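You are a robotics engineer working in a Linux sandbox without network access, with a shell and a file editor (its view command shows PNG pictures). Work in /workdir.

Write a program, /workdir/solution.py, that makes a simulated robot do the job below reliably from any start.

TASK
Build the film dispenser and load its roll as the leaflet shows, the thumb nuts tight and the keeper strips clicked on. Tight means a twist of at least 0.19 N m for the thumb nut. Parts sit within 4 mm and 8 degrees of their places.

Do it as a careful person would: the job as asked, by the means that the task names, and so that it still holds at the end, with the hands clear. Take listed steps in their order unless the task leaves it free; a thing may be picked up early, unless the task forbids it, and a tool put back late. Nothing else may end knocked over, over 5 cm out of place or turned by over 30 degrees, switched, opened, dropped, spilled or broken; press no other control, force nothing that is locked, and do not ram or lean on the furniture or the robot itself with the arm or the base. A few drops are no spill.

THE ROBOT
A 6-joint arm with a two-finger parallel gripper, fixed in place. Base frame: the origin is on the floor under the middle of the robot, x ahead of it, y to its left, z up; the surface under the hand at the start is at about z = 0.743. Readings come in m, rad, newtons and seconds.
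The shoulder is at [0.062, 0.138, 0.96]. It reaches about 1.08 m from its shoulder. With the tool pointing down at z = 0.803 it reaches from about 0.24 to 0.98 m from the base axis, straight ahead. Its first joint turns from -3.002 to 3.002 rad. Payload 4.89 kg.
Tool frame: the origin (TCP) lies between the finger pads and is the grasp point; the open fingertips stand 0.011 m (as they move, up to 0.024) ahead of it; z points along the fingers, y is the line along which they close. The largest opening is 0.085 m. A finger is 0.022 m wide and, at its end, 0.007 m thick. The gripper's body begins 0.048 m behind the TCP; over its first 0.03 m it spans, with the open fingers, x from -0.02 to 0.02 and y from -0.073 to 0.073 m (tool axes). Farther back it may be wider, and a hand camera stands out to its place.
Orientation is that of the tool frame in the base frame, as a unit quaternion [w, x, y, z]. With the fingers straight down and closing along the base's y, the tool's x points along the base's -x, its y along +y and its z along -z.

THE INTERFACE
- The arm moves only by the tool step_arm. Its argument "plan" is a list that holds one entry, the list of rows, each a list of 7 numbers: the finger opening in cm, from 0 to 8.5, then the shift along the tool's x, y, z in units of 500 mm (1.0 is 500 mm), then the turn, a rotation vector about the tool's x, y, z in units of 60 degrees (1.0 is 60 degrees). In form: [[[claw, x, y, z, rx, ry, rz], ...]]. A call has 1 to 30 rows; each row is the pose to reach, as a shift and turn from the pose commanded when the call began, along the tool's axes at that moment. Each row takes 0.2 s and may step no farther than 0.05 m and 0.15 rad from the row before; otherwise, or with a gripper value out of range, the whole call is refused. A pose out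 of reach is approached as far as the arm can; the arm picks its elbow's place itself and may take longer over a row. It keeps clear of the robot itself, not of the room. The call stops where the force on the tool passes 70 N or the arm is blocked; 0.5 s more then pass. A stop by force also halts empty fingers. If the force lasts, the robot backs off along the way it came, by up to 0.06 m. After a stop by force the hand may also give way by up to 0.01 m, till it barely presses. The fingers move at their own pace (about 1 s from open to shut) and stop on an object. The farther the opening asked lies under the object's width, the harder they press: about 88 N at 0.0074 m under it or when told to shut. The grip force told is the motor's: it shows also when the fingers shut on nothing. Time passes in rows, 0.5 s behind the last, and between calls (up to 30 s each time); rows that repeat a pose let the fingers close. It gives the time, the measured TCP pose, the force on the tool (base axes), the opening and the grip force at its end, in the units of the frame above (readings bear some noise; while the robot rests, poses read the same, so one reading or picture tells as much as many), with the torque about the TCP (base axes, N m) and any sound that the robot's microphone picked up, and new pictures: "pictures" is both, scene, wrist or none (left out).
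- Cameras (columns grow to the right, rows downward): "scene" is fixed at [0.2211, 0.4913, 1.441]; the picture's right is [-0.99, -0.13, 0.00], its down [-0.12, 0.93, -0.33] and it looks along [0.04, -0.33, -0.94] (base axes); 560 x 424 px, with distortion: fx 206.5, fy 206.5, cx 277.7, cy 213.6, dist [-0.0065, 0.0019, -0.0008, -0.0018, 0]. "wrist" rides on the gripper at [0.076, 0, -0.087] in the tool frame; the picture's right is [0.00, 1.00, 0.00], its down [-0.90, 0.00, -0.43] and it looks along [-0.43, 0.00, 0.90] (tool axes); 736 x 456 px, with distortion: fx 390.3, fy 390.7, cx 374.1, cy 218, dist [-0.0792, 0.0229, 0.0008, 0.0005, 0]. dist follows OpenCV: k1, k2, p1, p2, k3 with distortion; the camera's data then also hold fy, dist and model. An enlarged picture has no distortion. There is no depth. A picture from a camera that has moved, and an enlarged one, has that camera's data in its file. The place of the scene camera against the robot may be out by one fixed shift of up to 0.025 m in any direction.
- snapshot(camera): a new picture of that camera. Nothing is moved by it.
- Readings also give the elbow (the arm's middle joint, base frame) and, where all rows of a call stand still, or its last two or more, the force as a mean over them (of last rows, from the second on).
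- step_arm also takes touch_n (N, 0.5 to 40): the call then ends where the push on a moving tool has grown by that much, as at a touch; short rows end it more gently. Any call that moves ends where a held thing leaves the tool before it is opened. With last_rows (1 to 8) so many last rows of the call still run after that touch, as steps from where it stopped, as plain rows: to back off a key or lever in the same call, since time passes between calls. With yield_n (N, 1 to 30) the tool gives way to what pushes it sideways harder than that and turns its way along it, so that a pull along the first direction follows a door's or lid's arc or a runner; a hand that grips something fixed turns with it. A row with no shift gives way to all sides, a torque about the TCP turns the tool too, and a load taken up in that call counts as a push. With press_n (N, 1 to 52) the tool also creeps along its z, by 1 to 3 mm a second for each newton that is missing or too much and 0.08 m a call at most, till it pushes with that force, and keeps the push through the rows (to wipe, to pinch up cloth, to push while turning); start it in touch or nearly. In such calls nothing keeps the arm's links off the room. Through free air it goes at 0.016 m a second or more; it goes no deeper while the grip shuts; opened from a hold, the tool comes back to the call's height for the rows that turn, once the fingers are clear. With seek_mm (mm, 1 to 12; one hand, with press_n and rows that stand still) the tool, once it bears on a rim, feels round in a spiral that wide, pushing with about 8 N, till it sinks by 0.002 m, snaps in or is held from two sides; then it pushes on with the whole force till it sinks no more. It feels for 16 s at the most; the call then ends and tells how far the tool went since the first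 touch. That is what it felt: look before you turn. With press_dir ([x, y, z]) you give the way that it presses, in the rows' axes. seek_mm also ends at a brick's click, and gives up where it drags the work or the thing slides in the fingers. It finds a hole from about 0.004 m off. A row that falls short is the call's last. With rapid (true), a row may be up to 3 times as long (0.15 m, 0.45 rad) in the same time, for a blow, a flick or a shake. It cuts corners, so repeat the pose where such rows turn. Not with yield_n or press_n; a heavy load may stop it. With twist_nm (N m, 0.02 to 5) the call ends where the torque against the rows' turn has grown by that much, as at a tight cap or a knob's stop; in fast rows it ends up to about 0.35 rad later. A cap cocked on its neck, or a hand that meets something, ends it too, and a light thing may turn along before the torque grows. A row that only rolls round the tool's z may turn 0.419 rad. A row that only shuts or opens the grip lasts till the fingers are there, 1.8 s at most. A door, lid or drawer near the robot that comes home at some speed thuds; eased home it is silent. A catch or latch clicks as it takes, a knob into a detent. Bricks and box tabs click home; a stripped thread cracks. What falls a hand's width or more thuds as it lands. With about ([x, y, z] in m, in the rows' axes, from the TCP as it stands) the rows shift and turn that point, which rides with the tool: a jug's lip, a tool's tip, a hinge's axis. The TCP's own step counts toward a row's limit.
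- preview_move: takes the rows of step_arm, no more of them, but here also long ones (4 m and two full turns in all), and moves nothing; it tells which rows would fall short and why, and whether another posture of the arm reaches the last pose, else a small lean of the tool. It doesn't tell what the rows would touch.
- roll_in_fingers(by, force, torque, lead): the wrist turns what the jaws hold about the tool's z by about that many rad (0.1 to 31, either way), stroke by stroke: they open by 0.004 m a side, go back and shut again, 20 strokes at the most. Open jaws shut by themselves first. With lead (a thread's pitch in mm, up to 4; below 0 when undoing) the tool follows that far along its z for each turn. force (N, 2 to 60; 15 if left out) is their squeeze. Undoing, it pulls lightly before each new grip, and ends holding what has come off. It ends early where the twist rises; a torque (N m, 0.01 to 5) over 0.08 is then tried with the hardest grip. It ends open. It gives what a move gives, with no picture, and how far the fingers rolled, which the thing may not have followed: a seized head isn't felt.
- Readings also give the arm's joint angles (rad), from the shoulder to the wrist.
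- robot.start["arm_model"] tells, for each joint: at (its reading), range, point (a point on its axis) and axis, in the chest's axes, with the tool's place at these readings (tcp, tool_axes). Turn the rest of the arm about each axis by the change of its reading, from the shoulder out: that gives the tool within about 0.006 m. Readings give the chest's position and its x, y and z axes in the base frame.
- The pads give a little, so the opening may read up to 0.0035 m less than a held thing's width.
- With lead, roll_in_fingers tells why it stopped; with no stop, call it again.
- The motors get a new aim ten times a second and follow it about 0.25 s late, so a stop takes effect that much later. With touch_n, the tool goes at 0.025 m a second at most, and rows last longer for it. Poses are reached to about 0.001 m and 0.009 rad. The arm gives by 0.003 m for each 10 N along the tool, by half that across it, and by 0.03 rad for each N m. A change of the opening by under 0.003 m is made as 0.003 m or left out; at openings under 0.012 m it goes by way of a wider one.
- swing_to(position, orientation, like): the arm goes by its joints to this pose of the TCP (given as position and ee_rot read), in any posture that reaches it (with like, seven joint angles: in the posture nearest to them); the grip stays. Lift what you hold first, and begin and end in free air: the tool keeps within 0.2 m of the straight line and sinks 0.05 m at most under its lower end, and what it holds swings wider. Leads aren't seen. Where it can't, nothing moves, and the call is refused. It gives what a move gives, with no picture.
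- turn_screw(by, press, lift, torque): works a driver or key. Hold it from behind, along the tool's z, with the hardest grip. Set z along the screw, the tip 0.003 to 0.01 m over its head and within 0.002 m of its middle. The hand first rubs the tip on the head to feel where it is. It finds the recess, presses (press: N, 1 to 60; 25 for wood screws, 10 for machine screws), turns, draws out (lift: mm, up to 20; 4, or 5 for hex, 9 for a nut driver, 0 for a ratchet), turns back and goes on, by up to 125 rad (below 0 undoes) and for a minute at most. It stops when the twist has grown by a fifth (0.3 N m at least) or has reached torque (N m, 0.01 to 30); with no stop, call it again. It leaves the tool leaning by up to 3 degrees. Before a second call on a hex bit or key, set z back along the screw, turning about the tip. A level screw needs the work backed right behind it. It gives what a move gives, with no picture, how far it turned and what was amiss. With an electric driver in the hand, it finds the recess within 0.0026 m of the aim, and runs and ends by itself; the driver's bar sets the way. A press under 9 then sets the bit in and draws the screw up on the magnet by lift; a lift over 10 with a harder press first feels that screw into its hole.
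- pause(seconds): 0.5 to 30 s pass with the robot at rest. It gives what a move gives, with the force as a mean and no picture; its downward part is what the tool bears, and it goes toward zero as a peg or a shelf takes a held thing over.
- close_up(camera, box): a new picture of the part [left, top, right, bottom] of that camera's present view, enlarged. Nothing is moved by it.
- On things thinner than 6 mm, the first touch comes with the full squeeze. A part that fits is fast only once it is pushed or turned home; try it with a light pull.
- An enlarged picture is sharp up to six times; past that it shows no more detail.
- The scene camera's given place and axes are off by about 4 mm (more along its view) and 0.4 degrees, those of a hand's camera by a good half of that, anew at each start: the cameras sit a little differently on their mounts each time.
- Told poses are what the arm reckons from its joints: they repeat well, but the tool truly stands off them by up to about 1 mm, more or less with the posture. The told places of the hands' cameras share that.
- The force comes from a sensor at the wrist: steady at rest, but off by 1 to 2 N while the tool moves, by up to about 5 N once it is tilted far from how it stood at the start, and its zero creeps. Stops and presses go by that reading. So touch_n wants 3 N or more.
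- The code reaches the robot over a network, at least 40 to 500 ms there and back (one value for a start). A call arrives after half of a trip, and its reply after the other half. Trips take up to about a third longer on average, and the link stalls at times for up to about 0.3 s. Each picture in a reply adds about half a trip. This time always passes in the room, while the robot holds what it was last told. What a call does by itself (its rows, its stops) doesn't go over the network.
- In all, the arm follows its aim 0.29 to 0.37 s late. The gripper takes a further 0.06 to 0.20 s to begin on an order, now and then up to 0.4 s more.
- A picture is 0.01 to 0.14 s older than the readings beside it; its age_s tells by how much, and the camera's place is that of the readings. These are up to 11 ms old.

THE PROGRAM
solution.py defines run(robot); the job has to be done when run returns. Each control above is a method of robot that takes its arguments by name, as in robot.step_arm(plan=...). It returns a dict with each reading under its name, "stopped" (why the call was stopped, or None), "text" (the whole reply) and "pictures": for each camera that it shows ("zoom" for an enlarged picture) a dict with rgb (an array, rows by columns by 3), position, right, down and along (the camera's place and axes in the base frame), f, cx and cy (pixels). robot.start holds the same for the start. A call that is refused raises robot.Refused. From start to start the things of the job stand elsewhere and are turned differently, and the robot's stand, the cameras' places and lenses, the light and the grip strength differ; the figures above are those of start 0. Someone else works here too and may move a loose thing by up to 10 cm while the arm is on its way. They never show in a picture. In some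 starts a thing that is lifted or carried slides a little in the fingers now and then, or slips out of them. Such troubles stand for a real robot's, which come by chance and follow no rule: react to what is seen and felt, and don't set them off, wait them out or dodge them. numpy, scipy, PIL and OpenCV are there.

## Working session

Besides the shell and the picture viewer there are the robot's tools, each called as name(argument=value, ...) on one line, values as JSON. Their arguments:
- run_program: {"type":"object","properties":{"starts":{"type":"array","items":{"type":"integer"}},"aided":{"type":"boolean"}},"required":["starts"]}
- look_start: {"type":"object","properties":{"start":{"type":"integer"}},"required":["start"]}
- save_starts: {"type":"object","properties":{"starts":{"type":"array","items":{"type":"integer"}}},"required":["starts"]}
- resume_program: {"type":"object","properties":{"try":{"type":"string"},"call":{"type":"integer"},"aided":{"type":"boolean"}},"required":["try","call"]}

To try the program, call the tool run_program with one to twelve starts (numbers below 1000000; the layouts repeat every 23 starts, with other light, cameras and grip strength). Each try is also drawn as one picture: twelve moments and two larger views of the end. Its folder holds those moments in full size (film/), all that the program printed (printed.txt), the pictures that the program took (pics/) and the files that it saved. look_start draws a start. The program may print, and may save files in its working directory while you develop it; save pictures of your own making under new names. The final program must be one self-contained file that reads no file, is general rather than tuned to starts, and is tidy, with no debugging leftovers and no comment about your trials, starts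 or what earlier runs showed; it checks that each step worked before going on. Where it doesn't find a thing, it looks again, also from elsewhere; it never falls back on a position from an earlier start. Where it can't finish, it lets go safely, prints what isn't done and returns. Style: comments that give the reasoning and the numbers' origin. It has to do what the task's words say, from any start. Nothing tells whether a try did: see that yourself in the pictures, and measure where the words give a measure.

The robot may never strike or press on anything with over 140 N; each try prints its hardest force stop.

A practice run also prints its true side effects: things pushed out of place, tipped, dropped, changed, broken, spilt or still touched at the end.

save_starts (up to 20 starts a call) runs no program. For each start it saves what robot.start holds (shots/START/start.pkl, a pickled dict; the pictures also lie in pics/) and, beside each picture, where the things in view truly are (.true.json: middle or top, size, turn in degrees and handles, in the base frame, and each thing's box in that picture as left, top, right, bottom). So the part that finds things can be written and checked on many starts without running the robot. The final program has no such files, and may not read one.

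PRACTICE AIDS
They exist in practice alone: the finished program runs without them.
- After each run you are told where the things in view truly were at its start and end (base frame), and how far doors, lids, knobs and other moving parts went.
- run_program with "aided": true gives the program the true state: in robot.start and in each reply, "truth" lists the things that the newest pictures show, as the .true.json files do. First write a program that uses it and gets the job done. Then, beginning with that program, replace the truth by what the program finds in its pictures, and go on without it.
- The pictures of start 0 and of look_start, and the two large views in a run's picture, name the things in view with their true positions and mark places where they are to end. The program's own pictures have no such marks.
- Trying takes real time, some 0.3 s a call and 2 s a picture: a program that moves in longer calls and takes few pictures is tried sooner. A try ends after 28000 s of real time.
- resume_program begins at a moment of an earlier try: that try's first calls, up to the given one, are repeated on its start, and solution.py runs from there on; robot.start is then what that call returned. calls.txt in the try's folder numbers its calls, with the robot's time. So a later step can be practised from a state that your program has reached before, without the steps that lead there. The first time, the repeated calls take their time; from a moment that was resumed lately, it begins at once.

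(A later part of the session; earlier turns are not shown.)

```bash
cd /workdir; wc -l src/*.py dev/*.py; cat src/00_head.py src/10_geometry.py src/20_shapes.py
```

```text
    17 src/00_head.py
    78 src/10_geometry.py
   177 src/20_shapes.py
   215 src/30_parts.py
   218 src/40_camera.py
   328 src/45_finding.py
   171 src/50_arm.py
   159 src/55_world.py
   264 src/60_eyes.py
   182 src/70_grips.py
   256 src/80_builder.py
    24 dev/cal1.py
    28 dev/cal2.py
    25 dev/col.py
    46 dev/common.py
    22 dev/det1.py
    15 dev/det2.py
    49 dev/dims.py
     8 dev/ed.py
    55 dev/exp_common.py
    67 dev/hook.py
    26 dev/lay.py
    66 dev/lib.py
    15 dev/mont.py
    15 dev/plan1.py
     7 dev/t1.py
    19 dev/t2.py
    21 dev/t3.py
  2573 total
"""Builds the film dispenser as its leaflet shows and loads the roll."""

import collections
import copy
import functools
import itertools
from types import SimpleNamespace

import cv2
import numpy as np
from scipy.optimize import least_squares
from scipy.spatial import cKDTree
from scipy.spatial.transform import Rotation

PIXEL_ORIGIN = 0.5


# --------------------------------------------------------------------------
# Geometry. A pose is a 4 x 4 matrix in the robot's base frame, in metres.
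# --------------------------------------------------------------------------

MM = 0.001
DEG = np.pi / 180
UP = np.array([0.0, 0.0, 1.0])


def make_pose(place=(0, 0, 0), axes=None):
    pose = np.eye(4)
    pose[:3, 3] = place
    if axes is not None:
        pose[:3, :3] = axes
    return pose


def shift(x=0.0, y=0.0, z=0.0):
    return make_pose((x, y, z))


def turn(x=0.0, y=0.0, z=0.0):
    return make_pose(axes=cv2.Rodrigues(np.array([x, y, z], float))[0])


def nudge(change):
    """The pose of a change given as three shifts and a rotation vector."""
    return shift(*change[:3]) @ turn(*change[3:6])


def inverse(pose):
    return make_pose(-pose[:3, :3].T @ pose[:3, 3], pose[:3, :3].T)


def apply(pose, points):
    return np.asarray(points, float) @ pose[:3, :3].T + pose[:3, 3]


def rotation_vector(pose):
    return Rotation.from_matrix(pose[:3, :3]).as_rotvec()


def length(vector):
    return np.linalg.norm(vector, axis=-1)


def unit(vector):
    vector = np.asarray(vector, float)
    return vector / (length(vector)[..., None] + 1e-12)


def wrap(angle, period=2 * np.pi):
    return (angle + period / 2) % period - period / 2


def bearing(vector):
    return np.arctan2(vector[1], vector[0])


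def level(angle):
    """The level unit vector with this bearing."""
    return np.array([np.cos(angle), np.sin(angle), 0.0])


def turn_onto(start, goal):
    """The least rotation that takes one direction to another."""
    axis = np.cross(start, goal)
    return turn(*unit(axis) * np.arctan2(length(axis), np.dot(start, goal)))


def turned_about(pose, point, rotation):
    return shift(*point) @ rotation @ shift(*-np.asarray(point)) @ pose


def raised(pose, by):
    return shift(z=by) @ pose


# --------------------------------------------------------------------------
# Shapes. A shape lists the edges that a camera can see and the solids that
# hide other edges.
# --------------------------------------------------------------------------

class Shape:
    def __init__(self):
        self.lines = []      # (from, to)
        self.rings = []      # (centre, axis number, radius)
        self.flanks = []     # (foot, axis number, radius, length): outlines of cylinders
        self.boxes = []      # (low corner, high corner)
        self.tubes = []      # (foot, axis number, radius, length, bore radius)

    def line(self, *corners):
        self.lines += [(np.array(a, float), np.array(b, float)) for a, b in zip(corners, corners[1:])]

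    def ring(self, centre, axis, radius):
        self.rings.append((np.array(centre, float), axis, radius))

    def box(self, low, high):
        self.boxes.append((np.minimum(low, high).astype(float), np.maximum(low, high).astype(float)))

    def tube(self, foot, axis, radius, size, bore=0.0):
        self.tubes.append((np.array(foot, float), axis, radius, size, bore))
        self.flanks.append((np.array(foot, float), axis, radius, size))

    def frame(self, x0, x1, y0, y1, z):
        self.line((x0, y0, z), (x1, y0, z), (x1, y1, z), (x0, y1, z), (x0, y0, z))

    def edge_points(self, eye, spacing):
        """Points along all edges as seen from eye, and the edges' directions there."""
        lines = list(self.lines)
        for foot, axis, radius, size in self.flanks:
            along = np.eye(3)[axis]
            toward = (eye - foot) * (1 - along)
            near = radius / max(length(toward), 1e-9)
            if near < 0.5:
                for side in (-1, 1):
                    out = near * unit(toward) + side * np.sqrt(1 - near ** 2) * np.cross(along, unit(toward))
                    lines.append((foot + radius * out, foot + radius * out + size * along))
        points, directions = [], []
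        for a, b in lines:
            count = max(1, int(length(b - a) / spacing))
            points.append(a + np.outer((np.arange(count) + 0.5) / count, b - a))
            directions.append(np.tile(unit(b - a), (count, 1)))
        for centre, axis, radius in self.rings:
            angles = np.linspace(0, 2 * np.pi, max(10, int(2 * np.pi * radius / spacing)), endpoint=False)
            u, v = np.eye(3)[(axis + 1) % 3], np.eye(3)[(axis + 2) % 3]
            points.append(centre + radius * (np.outer(np.cos(angles), u) + np.outer(np.sin(angles), v)))
            directions.append(np.outer(-np.sin(angles), u) + np.outer(np.cos(angles), v))
        return np.vstack(points), np.vstack(directions)

    def hides(self, points, eye, margin):
        """Which points lie behind the solids, these being swollen by margin."""
        ray = eye - points
        ray[np.abs(ray) < 1e-9] = 1e-9
        hidden = np.zeros(len(points), bool)
        for low, high in self.boxes:
            a, b = (low - margin - points) / ray, (high + margin - points) / ray
            hidden |= np.maximum(np.minimum(a, b).max(1), 0) < np.minimum(np.maximum(a, b).min(1), 1)
        for foot, axis, radius, size, bore in self.tubes:
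            start = points - foot
            a, b = (-margin - start[:, axis]) / ray[:, axis], (size + margin - start[:, axis]) / ray[:, axis]
            p, d = np.delete(start, axis, 1), np.delete(ray, axis, 1)
            nearest = -(p * d).sum(1) / (d * d).sum(1)
            miss = length(p + nearest[:, None] * d)
            outer = np.sqrt(np.maximum((radius + margin) ** 2 - miss ** 2, 0)) / length(d)
            enter = np.maximum(np.maximum(np.minimum(a, b), nearest - outer), 0)
            leave = np.minimum(np.minimum(np.maximum(a, b), nearest + outer), 1)
            through = enter < leave
            if bore > max(margin, 0):
                inner = np.sqrt(np.maximum((bore - margin) ** 2 - miss ** 2, 0)) / length(d)
                through &= (enter < nearest - inner) | (leave > nearest + inner)
            hidden |= through
        return hidden

    def distance(self, points):
        """How far the points are from the nearest solid, below zero inside it."""
        beyond = [np.maximum(low - points, points - high) for low, high in self.boxes]
        for foot, axis, radius, size, bore in self.tubes:
            offset = points - foot
            out, along = length(np.delete(offset, axis, -1)), offset[..., axis]
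            beyond.append(np.stack([np.maximum(out - radius, (bore or -radius) - out),
                                    np.maximum(-along, along - size)], -1))
        return np.min([length(np.maximum(gaps, 0)) + np.minimum(gaps.max(-1), 0) for gaps in beyond], 0)


def skins_of(shape):
    """For each solid, points spread over its surface: 4 mm apart, more on large solids."""
    def steps(a, b, spacing):
        return np.linspace(a, b, int(np.ceil((b - a) / spacing)) + 1)

    skins = []
    for low, high in shape.boxes:
        spacing = max(4.0, np.median(high - low) / 6)
        grid = np.stack(np.meshgrid(*(steps(a, b, spacing) for a, b in zip(low, high))), -1).reshape(-1, 3)
        skins.append(grid[((grid == low) | (grid == high)).any(1)])
    for foot, axis, radius, size, bore in shape.tubes:
        spacing, points = max(4.0, radius / 4), []
        circles = [(radius, at) for at in steps(0, size, spacing)]
        circles += [(r, at) for r in steps(bore, radius, spacing)[:-1] for at in (0, size)]
        for r, at in circles:
            angles = np.linspace(0, 2 * np.pi, 4 * int(np.pi * r / spacing / 2 + 1), endpoint=False)
            circle = np.column_stack([np.full(len(angles), at), r * np.cos(angles), r * np.sin(angles)])
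            points.append(foot + np.roll(circle, axis, 1))
        skins.append(np.vstack(points))
    return skins


class Body:
    """A shape at a pose; scale is the length in metres of one unit of the shape."""

    def __init__(self, kind, pose, scale, shape=None):
        self.kind, self.pose, self.scale = kind, pose, scale
        self.shape = shape or SHAPES[kind]

    @property
    def place(self):
        return self.pose[:3, 3]

    def at(self, pose):
        return Body(self.kind, pose, self.scale, self.shape)

    def moved(self, motion):
        return self.at(motion @ self.pose)

    def to_world(self, points):
        return apply(self.pose, np.asarray(points, float) * self.scale)

    def to_own(self, points):
        return apply(inverse(self.pose), points) / self.scale

    def distance(self, points):
        return self.shape.distance(self.to_own(points)) * self.scale

    def skin(self):
        return self.to_world(np.vstack(skins_of(self.shape)))

    def bounds(self):
        return self.skin.min(0), self.skin.max(0)

    @property
    def middle(self):
        return np.mean(self.bounds, 0)

    @property
    def level_frame(self):
        return shift(*self.middle) @ turn(z=bearing(self.pose[:3, 0]))


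class Cloud:
    """An obstacle of which only some points are known."""

    def __init__(self, points):
        self.skin, self.tree = points, cKDTree(points)
        self.bounds = points.min(0), points.max(0)

    def distance(self, points):
        return self.tree.query(points)[0]


def clearance(bodies, obstacles, enough):
    """The least gap between the bodies and the obstacles, or enough where it is more than that."""
    gap = enough
    for pair in itertools.product(bodies, obstacles):
        for one, other in (pair, pair[::-1]):
            low, high = other.bounds[0] - enough, other.bounds[1] + enough
            if (one.bounds[1] > low).all() and (one.bounds[0] < high).all():
                near = one.skin[((one.skin > low) & (one.skin < high)).all(1)]
                if len(near):
                    gap = min(gap, other.distance(near).min())
    return gap
```

```bash
cd /workdir; cat src/30_parts.py src/40_camera.py
```

```text
# --------------------------------------------------------------------------
# The kit. Its parts keep their proportions, so the figures below, measured in
# close-ups, are millimetres for a base 300 mm long; the program measures the
# base and scales them. Each part's origin is in the middle of its underside,
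# z up, but a rod (roller, bar, roll) has it in its centre. Long parts lie along x.
# --------------------------------------------------------------------------

# The plate stands on feet; y points to the rear, where the cheeks go.
BASE = SimpleNamespace(half_length=149.85, half_width=103.9, underside=4.1, top=9.8, stud_x=126.6,
                       stud_row=36.7, stud_radius=2.85, stud_top=30.0, socket_y=-68.45,
                       socket_radius=13.95, socket_bore=8.8, socket_top=21.7)
# The wall stands on the foot's edge at -y. Each slot has a place along x and a floor.
CHEEK = SimpleNamespace(half_length=61.7, half_width=29.93, foot=4.2, wall=7.42, top=42.8, hole_x=31.75,
                        hole_y=14.05, hole_radius=3.43, roller_slot=19.65, roller_floor=20.2,
                        bar_slot=49.6, bar_floor=25.8, half_slot=4.3, chamfer=2.2)
NUT = SimpleNamespace(radius=11.8, top=16.7, collar_radius=7.5, collar=5.4, bore=3.2)
ROLLER = SimpleNamespace(radius=11.1, half_body=81.1, chamfer=1.1, pin_radius=3.8, half_length=90.6)
BAR = SimpleNamespace(radius=6.05, half_body=81.1, chamfer=1.3, pin_radius=3.8, half_length=90.6)
# The film roll's "pins" are the ends of its card core.
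ROLL = SimpleNamespace(radius=21.0, half_body=73.7, chamfer=0.5, pin_radius=17.85, half_length=75.95)
# A keeper has a pocket underneath that takes the top of a cheek's wall.
KEEPER = SimpleNamespace(half_length=65.05, half_width=6.55, top=11.9, pocket=3.7)
POST = SimpleNamespace(radius=8.4, shoulder=29.6, pin_radius=4.75, top=35.5)
DISH = SimpleNamespace(radius=35.55, inner=32.75, top=22.1, floor=5.4, hole=5.2)
RODS = {"roller": ROLLER, "bar": BAR, "roll": ROLL}

ROUND = ("nut", "post", "dish")
GREY_KINDS = ("nut", "bar", "keeper", "roll")


def stud_places():
    """The studs' feet on the base: rear left, rear right, front left, front right."""
    return [np.array([side * BASE.stud_x, BASE.stud_row + row * CHEEK.hole_x, BASE.top])
            for row in (1, -1) for side in (-1, 1)]


def base_shape():
    shape, x, y = Shape(), BASE.half_length, BASE.half_width
    shape.box((-x, -y, BASE.underside), (x, y, BASE.top))
    shape.frame(-x, x, -y, y, BASE.top)
    shape.frame(-x, x, -y, y, BASE.underside)
    for foot in stud_places():
        shape.tube(foot, 2, BASE.stud_radius, BASE.stud_top - BASE.top - 1)
        shape.ring((*foot[:2], BASE.stud_top), 2, BASE.stud_radius - 1)
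    shape.tube((0, BASE.socket_y, BASE.top), 2, BASE.socket_radius, BASE.socket_top - BASE.top, BASE.socket_bore)
    shape.ring((0, BASE.socket_y, BASE.socket_top), 2, BASE.socket_radius)
    return shape


def cheek_shape():
    shape, c = Shape(), CHEEK
    x, y, face = c.half_length, c.half_width, c.wall - c.half_width
    shape.box((-x, -y, 0), (x, y, c.foot))
    shape.frame(-x, x, face, y, c.foot)
    shape.frame(-x, x, -y, y, 0)
    slots = [(-c.bar_slot, c.bar_floor), (-c.roller_slot, c.roller_floor),
             (c.roller_slot, c.roller_floor), (c.bar_slot, c.bar_floor)]
    outline, left = [(-x, c.foot)], -x
    for middle, floor in [*slots, (x + c.half_slot, c.foot)]:
        right = middle - c.half_slot
        shape.box((left, -y, 0), (right, face, c.top - c.chamfer))
        shape.box((left + c.chamfer, -y, 0), (right - c.chamfer, face, c.top))
        outline += [(left, c.top - c.chamfer), (left + c.chamfer, c.top), (right - c.chamfer, c.top),
                    (right, c.top - c.chamfer), (right, floor)]
        left = middle + c.half_slot
        if left < x:
            shape.box((right - 1, -y, 0), (left + 1, face, floor))
            outline.append((left, floor))
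    for side in (-y, face):
        shape.line(*[(along, side, up) for along, up in outline])
    for side in (-1, 1):
        shape.ring((side * c.hole_x, c.hole_y, c.foot), 2, c.hole_radius)
    return shape


def nut_shape():
    shape = Shape()
    shape.tube((0, 0, NUT.collar), 2, NUT.radius, NUT.top - NUT.collar, NUT.bore)
    shape.tube((0, 0, 0), 2, NUT.collar_radius, NUT.collar, NUT.bore)
    for height, radius in ((NUT.top, NUT.radius), (NUT.top, NUT.bore), (NUT.collar, NUT.radius),
                           (0, NUT.collar_radius), (0, NUT.bore)):
        shape.ring((0, 0, height), 2, radius)
    return shape


def rod_shape(rod):
    shape, straight = Shape(), rod.half_body - rod.chamfer
    shape.tube((-straight, 0, 0), 0, rod.radius, 2 * straight)
    for side in (-1, 1):
        shape.tube((min(side * rod.half_body, side * rod.half_length), 0, 0), 0, rod.pin_radius,
                   rod.half_length - rod.half_body)
        shape.ring((side * rod.half_body, 0, 0), 0, rod.radius - rod.chamfer)
        shape.ring((side * rod.half_length, 0, 0), 0, rod.pin_radius - 0.5)
    return shape


def keeper_shape():
    shape, x, y = Shape(), KEEPER.half_length, KEEPER.half_width
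    shape.box((-x, -y, 0), (x, y, KEEPER.top))
    for height in (0, KEEPER.top):
        shape.frame(-x, x, -y, y, height)
    for corner in ((x, y), (x, -y), (-x, y), (-x, -y)):
        shape.line((*corner, 0), (*corner, KEEPER.top))
    x, y = CHEEK.half_length + 0.4, CHEEK.wall / 2 + 0.4
    shape.frame(-x, x, -y, y, 0)
    return shape


def post_shape():
    shape = Shape()
    shape.tube((0, 0, 0), 2, POST.radius, POST.shoulder)
    shape.tube((0, 0, POST.shoulder), 2, POST.pin_radius, POST.top - POST.shoulder - 1.5)
    for height, radius in ((0, POST.radius), (POST.shoulder, POST.radius), (POST.top, POST.pin_radius - 1.2)):
        shape.ring((0, 0, height), 2, radius)
    return shape


def dish_shape():
    shape = Shape()
    shape.tube((0, 0, 0), 2, DISH.radius, DISH.top, DISH.inner)
    shape.tubes.append((np.zeros(3), 2, DISH.radius, DISH.floor, DISH.hole))
    for height, radius in ((0, DISH.radius), (DISH.top, DISH.radius), (DISH.top, DISH.inner),
                           (DISH.floor, DISH.inner), (DISH.floor, DISH.hole), (0, DISH.hole)):
        shape.ring((0, 0, height), 2, radius)
    return shape


def kit_shapes():
    return {"base": base_shape(), "cheek": cheek_shape(), "nut": nut_shape(), "keeper": keeper_shape(),
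            "post": post_shape(), "dish": dish_shape(), **{kind: rod_shape(rod) for kind, rod in RODS.items()}}


SHAPES = kit_shapes()

# The ways a part can come to lie, the right way up first. A cheek that has fallen on its face
# rests on the edges of its foot and its wall.
TENT = np.pi + np.arctan2(CHEEK.top - CHEEK.foot, 2 * CHEEK.half_width - CHEEK.wall)
LIES = {"cheek": [turn(), turn(x=np.pi / 2), turn(x=TENT)], "post": [turn(), turn(y=np.pi / 2)],
        **dict.fromkeys(("nut", "keeper", "dish"), [turn(), turn(x=np.pi / 2), turn(x=np.pi)]),
        **dict.fromkeys(RODS, [turn()])}


def lying(kind, lie, scale):
    """The part lying that way on the plane z = 0, its middle over the origin."""
    body = Body(kind, lie, scale)
    return body.at(shift(*-body.middle[:2], -body.bounds[0][2]) @ lie)


def upright(part):
    return part.kind in RODS or part.pose[2, 2] > 0.9


class Step(collections.namedtuple("Step", "name kind place angle")):
    """A part's place on the base, in the kit's millimetres, and its turn there."""

    def seat(self, base):
        return Body(self.kind, base.pose @ shift(*np.array(self.place) * base.scale) @ turn(z=self.angle), base.scale)

    def holds(self, base, part):
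        """Whether the part is in its seat, well within the task's 4 mm and 8 degrees. A nut may still be up on its stud."""
        error = inverse(self.seat(base).pose) @ part.pose
        axes = (0,) if self.kind in RODS else (2,) if self.kind in ROUND else (0, 2)
        return (length(error[:2, 3]) < 3 * MM and -3 * MM < error[2, 3] < (10 if self.kind == "nut" else 3) * MM
                and upright(part) and all(abs(error[k, k]) > np.cos(5 * DEG) for k in axes))


def leaflet_steps():
    """The leaflet's steps in their order."""
    sides, rows = (("left", -1), ("right", 1)), (("rear", 1), ("front", -1))
    top, row = BASE.top, BASE.stud_row
    cheek_x = BASE.stud_x - CHEEK.hole_y
    wall_x = cheek_x - CHEEK.half_width + CHEEK.wall / 2
    roller_z, bar_z = top + CHEEK.roller_floor + ROLLER.pin_radius, top + CHEEK.bar_floor + BAR.pin_radius
    roll_z = roller_z + np.sqrt((ROLL.radius + ROLLER.radius) ** 2 - CHEEK.roller_slot ** 2)
    return [
        *(Step(f"{side} cheek", "cheek", (x * cheek_x, row, top), -x * np.pi / 2) for side, x in sides),
        *(Step(f"{end} {side} nut", "nut", (x * BASE.stud_x, row + y * CHEEK.hole_x, top + CHEEK.foot), 0)
          for side, x in sides for end, y in rows),
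        *(Step(f"{end} roller", "roller", (0, row + y * CHEEK.roller_slot, roller_z), 0) for end, y in rows),
        *(Step(f"{end} bar", "bar", (0, row + y * CHEEK.bar_slot, bar_z), 0) for end, y in rows),
        *(Step(f"{side} keeper", "keeper", (x * wall_x, row, top + CHEEK.top - KEEPER.pocket), np.pi / 2)
          for side, x in sides),
        Step("film roll", "roll", (0, row, roll_z), 0),
        Step("post", "post", (0, BASE.socket_y, top), 0),
        Step("dish", "dish", (0, BASE.socket_y, top + POST.shoulder), 0)]


STEPS = leaflet_steps()


def fingertip(opening):
    """How far the fingertips stand ahead of the TCP.

    The fingers swing on 57.5 mm links, from 11 mm ahead when open to 24 mm when shut."""
    return np.sqrt(0.0575 ** 2 - (opening / 2 - 0.0055) ** 2) - 0.033


@functools.lru_cache(maxsize=None)
def hand_shape(opening_mm, fingers_only=False):
    """The hand in the tool frame, in millimetres: pads, fingers, links, body and both cameras."""
    shape, pad, tip = Shape(), opening_mm / 2, fingertip(opening_mm * MM) / MM
    for side in (-1, 1):
        shape.box((-11, side * pad, tip - 38), (11, side * (pad + 7.5), tip))
        shape.box((-8, side * pad, tip - 38), (8, side * (pad + 11), tip - 4))
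        shape.box((-8, side * pad, tip - 38), (8, side * (pad + 14), tip - 9))
        shape.box((-14, side * (pad + 1), tip - 55), (14, side * (pad + 22), tip - 34))
        shape.box((-20, side * (pad + 1), -75), (20, side * (pad + 33), tip - 41))
    if not fingers_only:
        shape.box((-20, -62, -110), (20, 62, -48))
        shape.tube((0, 0, -300), 2, 45, 235)
        shape.box((0, -20, -125), (102, 20, -80))
        shape.box((-90, -22, -135), (0, 22, -80))
    return shape


# --------------------------------------------------------------------------
# Pictures, and fitting a body's edges to them.
# --------------------------------------------------------------------------

class Picture:
    """A picture with its camera. mount_error corrects the told camera pose."""

    def __init__(self, data, mount_error=np.eye(4), hand=()):
        self.data, self.rgb = data, np.asarray(data["rgb"])
        axes = np.column_stack([data["right"], data["down"], data["along"]])
        self.told = make_pose(data["position"], Rotation.from_matrix(axes).as_matrix())
        self.pose = self.told @ mount_error
        self.focal = np.array([data["f"], data.get("fy", data["f"])], float)
        self.centre = np.array([data["cx"], data["cy"]], float) - PIXEL_ORIGIN
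        self.dist = np.array(data.get("dist", np.zeros(5)), float)
        self.size = np.array(self.rgb.shape[1::-1])
        self.hand = list(hand)
        self._slopes = {}

    def showing(self, likeness):
        """The same view with a map (0 to 1) for its content, so that the map's edges can be fitted."""
        twin = copy.copy(self)
        twin.rgb, twin._slopes = np.dstack(3 * [100 + 40 * likeness]), {}
        return twin

    @property
    def eye(self):
        return self.pose[:3, 3]

    def to_pixels(self, in_camera):
        depth = np.maximum(in_camera[..., 2], 1e-3)
        # Far outside the picture the distortion polynomial means nothing.
        x, y = np.clip(in_camera[..., 0] / depth, -2, 2), np.clip(in_camera[..., 1] / depth, -2, 2)
        k1, k2, p1, p2, k3 = self.dist
        r2 = x * x + y * y
        gain = 1 + r2 * (k1 + r2 * (k2 + r2 * k3))
        bent = np.stack([x * gain + 2 * p1 * x * y + p2 * (r2 + 2 * x * x),
                         y * gain + 2 * p2 * x * y + p1 * (r2 + 2 * y * y)], -1)
        return bent * self.focal + self.centre

    def project(self, points):
        return self.to_pixels(apply(inverse(self.pose), points))

    def rays(self, pixels):
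        pixels = np.asarray(pixels, float)
        bent = ((pixels - self.centre) / self.focal).reshape(-1, 1, 2)
        flat = cv2.undistortPoints(bent, np.eye(3), self.dist).reshape(pixels.shape)
        return np.concatenate([flat, np.ones_like(flat[..., :1])], -1) @ self.pose[:3, :3].T

    def on_level(self, pixels, height):
        rays = self.rays(pixels)
        return self.eye + rays * (height - self.eye[2]) / np.minimum(rays[..., 2:], -1e-3)

    def contains(self, pixels, border=0):
        return ((pixels >= border) & (pixels <= self.size - 1 - border)).all(-1)

    def shows(self, points, others=(), border=4):
        """Which points are in the picture and not behind the hand or the other bodies."""
        seen = self.contains(self.project(points), border)
        for body in [*self.hand, *others]:
            if seen.any():
                seen[seen] = ~body.shape.hides(body.to_own(points[seen]), body.to_own(self.eye), 0.8)
        return seen

    def silhouette(self, bodies, grown=0):
        """The pixels that these bodies cover, grown by so many pixels."""
        mask = np.zeros(self.rgb.shape[:2], np.uint8)
        for body in bodies:
            for skin in skins_of(body.shape):
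                in_camera = apply(inverse(self.pose), body.to_world(skin))
                pixels = self.to_pixels(in_camera[in_camera[:, 2] > 0.01]).round().astype(np.int32)
                if len(pixels):
                    cv2.fillConvexPoly(mask, cv2.convexHull(pixels), 1)
        return cv2.dilate(mask, disc(grown))

    def hand_mask(self):
        return self.silhouette(self.hand, 4)

    def slopes(self, shrink):
        """Colour gradients of the picture, shrunk that many times, and the size of their grain.

        They are taken of the logarithm, so that an edge counts alike in light and in shade."""
        if shrink not in self._slopes:
            image = np.log(self.rgb.astype(np.float32) + 25)
            image = cv2.GaussianBlur(image, (0, 0), 0.7 * shrink)[::shrink, ::shrink]
            across, down = (cv2.Scharr(image, -1, *order, scale=1 / 32) for order in ((1, 0), (0, 1)))
            self._slopes[shrink] = across, down, float(np.median(length(across[::3, ::3])))
        return self._slopes[shrink]


def disc(radius):
    return cv2.getStructuringElement(cv2.MORPH_ELLIPSE, (2 * int(radius) + 1,) * 2)


def sample(image, pixels):
    return cv2.remap(image, pixels.astype(np.float32), None, cv2.INTER_LINEAR, borderMode=cv2.BORDER_REPLICATE)


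class EdgeProbe:
    """A body's visible edge points in one picture, with the picture's edges beside each.

    offsets (pixels along the normal) and strengths (0 to 1) list the likeliest edges per point;
    rates tells how each point moves along its normal as the body shifts and turns in frame."""

    def __init__(self, body, frame, picture, others, shrink, reach):
        self.picture, self.shrink = picture, shrink
        self.pixel = max(body.distance(picture.eye), 0.08) / picture.focal[0]
        eye = body.to_own(picture.eye)
        points, directions = body.shape.edge_points(eye, min(5 * self.pixel / body.scale * np.sqrt(shrink), 4.0))
        keep = ~body.shape.hides(points, eye, -0.15)
        facing = keep.sum()
        keep[keep] = picture.shows(body.to_world(points[keep]), others, 3 * shrink)
        self.share_seen = keep.sum() / max(facing, 1)
        self.points = points[keep]
        self.pixels = picture.project(body.to_world(self.points))
        tangents = unit(picture.project(body.to_world(self.points + 0.1 * directions[keep])) - self.pixels)
        self.normals = tangents[:, ::-1] * (1, -1)
        in_frame = apply(inverse(frame), body.to_world(self.points))
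        moved = [picture.project(apply(frame @ nudge(1e-5 * change), in_frame)) for change in np.eye(6)]
        self.rates = np.column_stack([((m - self.pixels) * self.normals).sum(1) / 1e-5 for m in moved])
        self.offsets = self.strengths = np.zeros((0, 6))
        if keep.any():
            self._find_edges(tangents, shrink, reach)

    def _find_edges(self, tangents, shrink, reach):
        across, down, grain = self.picture.slopes(shrink)
        line = self.pixels[:, None] / shrink + np.arange(-reach, reach + 1)[:, None] * self.normals[:, None]
        gx, gy = (np.mean([sample(slope, line + side * tangents[:, None]) for side in (-1.5, 0, 1.5)], 0)
                  for slope in (across, down))
        nx, ny = self.normals[:, 0, None, None], self.normals[:, 1, None, None]
        steep, askew = length(gx * nx + gy * ny), length(gx * ny - gy * nx)
        before, peak, after = steep[:, :-2], steep[:, 1:-1], steep[:, 2:]
        clear = np.maximum(peak - 2 * askew[:, 1:-1] - grain, 0)
        strength = clear / (clear + 0.02) * ((peak > before) & (peak >= after))
        offset = np.arange(1 - reach, reach) + 0.5 * (after - before) / np.maximum(2 * peak - before - after, 1e-6)
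        best = np.argsort(-strength, 1)[:, :6]
        self.strengths = np.take_along_axis(strength, best, 1)
        self.offsets = np.take_along_axis(offset, best, 1) * shrink * (self.strengths > 0)

    def matches(self, within):
        """The points that have an edge within so many pixels, and that edge's offset."""
        near = self.strengths * (np.abs(self.offsets) < within)
        best = near.argmax(1)[:, None]
        return np.take_along_axis(near, best, 1)[:, 0] > 0.2, np.take_along_axis(self.offsets, best, 1)[:, 0]


class Fit:
    """The pose near body.pose at which the body's edges lie best on those of the pictures.

    spread gives the doubt about that pose along and about the axes of frame, by default the
    body's own (m, rad; 0 holds it fixed). Many trial poses are weighed on shrunk pictures, so
    that a neighbouring edge can't trap the search, and the best is refined on ever finer ones.
    The riders move with the body and lend it their edges; the others only hide edges.
    support is the share of the visible edge points that end right on an edge; it tells which of
    two fits is better. presence counts those that end near one; it tells whether the body is there."""

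    def __init__(self, body, pictures, spread, others=(), frame=None, riders=()):
        spread, frame = np.asarray(spread, float), body.pose if frame is None else frame

        def probe(motion, shrinks, reach):
            group = [member.moved(motion) for member in (body, *riders)]
            return [EdgeProbe(member, frame, picture, [*others, *(b for b in group if b is not member)], shrink, reach)
                    for member in group for picture, shrink in zip(pictures, shrinks)]

        motion, total, whole = np.eye(4), np.zeros(6), np.ones(len(pictures), int)
        moves = [length(p.rates * spread) for p in probe(motion, whole, 4)]
        doubt = np.array([np.percentile(np.concatenate([[1.0], *moves[k::len(pictures)]]), 80)
                          for k in range(len(pictures))])
        # The search covers 2.5 times the doubt in at most 24 pixels of the shrunk picture.
        shrinks = 2 ** np.clip(np.ceil(np.log2(np.maximum(doubt, 0.1) * 2.5 / 24)), 0, 3).astype(int)
        reach = int(np.clip(max(doubt / shrinks) * 2.5, 6, 24))
        for stage in range(int(np.log2(shrinks.max())) + 3):
            probes = probe(motion, shrinks, reach)
            if sum(len(p.points) for p in probes) < 8:
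                break
            total += self._best_step(probes, spread, total, reach, search=stage == 0)
            motion = frame @ nudge(total * spread) @ inverse(frame)
            shrinks, reach = np.maximum(shrinks // (2 if stage else 1), 1), 6
        self.body, self.change, self.probes = body.moved(motion), total * spread, probe(motion, whole, 6)
        # Edges are rounded by some tenths of a millimetre, which shows in enlarged pictures.
        found = [np.concatenate([p.matches(max(pixels, slack / p.pixel))[0] for p in self.probes])
                 for pixels, slack in ((1.2, 0.35 * MM), (2.5, 1.2 * MM))]
        self.support, self.presence = np.mean(found, 1) if len(found[0]) >= 8 else (0.0, 0.0)
        self.count = len(found[0])
        self.share_seen = max(p.share_seen for p in self.probes[:len(pictures)])

    @staticmethod
    def _best_step(probes, spread, so_far, reach, search):
        """The change of pose, in units of spread, that the probes' edges favour."""
        rates = np.vstack([p.rates / p.shrink for p in probes]) * spread
        offsets = np.vstack([p.offsets / p.shrink for p in probes]).astype(np.float32)
        strengths = np.vstack([p.strengths for p in probes]).astype(np.float32)
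        if search:
            thin = slice(None, None, len(rates) // 300 + 1)
            rates, offsets, strengths = rates[thin], offsets[thin], strengths[thin]
        # Neighbouring points err alike, so all of them count as 60 independent ones at most.
        weight, no_edge = min(1.0, 60 / len(rates)), 0.15

        def weigh(steps, blur):
            miss = offsets - (steps @ rates.T).astype(np.float32)[..., None]
            pull = strengths * np.exp(-0.5 * (miss / np.float32(blur)) ** 2)
            likelihood = pull.sum(-1) + no_edge
            merit = weight * np.log(pull.max(-1) + no_edge).sum(-1) - 0.5 * ((steps + so_far) ** 2).sum(-1)
            return merit, pull / likelihood[..., None]

        steps, blurs = np.zeros((1, 6)), [2.0, 1.5, 1.0, 1.0, 0.8, 0.8]
        if search:
            trials = np.random.default_rng(0).normal(size=(1200, 6)) * (spread > 0)
            blurs = np.geomspace(max(reach / 7, 1.5), 0.9, 8)
            steps = np.vstack([steps, trials[np.argsort(-weigh(trials, blurs[0])[0])[:40]]])
        for blur in blurs:
            share = weigh(steps, blur)[1] * weight / blur ** 2
            stiffness = (rates.T * share.sum(-1)[:, None]) @ rates + np.eye(6)
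            steps = np.linalg.solve(stiffness, ((share * offsets).sum(-1) @ rates - so_far)[..., None])[..., 0]
        return steps[weigh(steps, blurs[-1])[0].argmax()]
```

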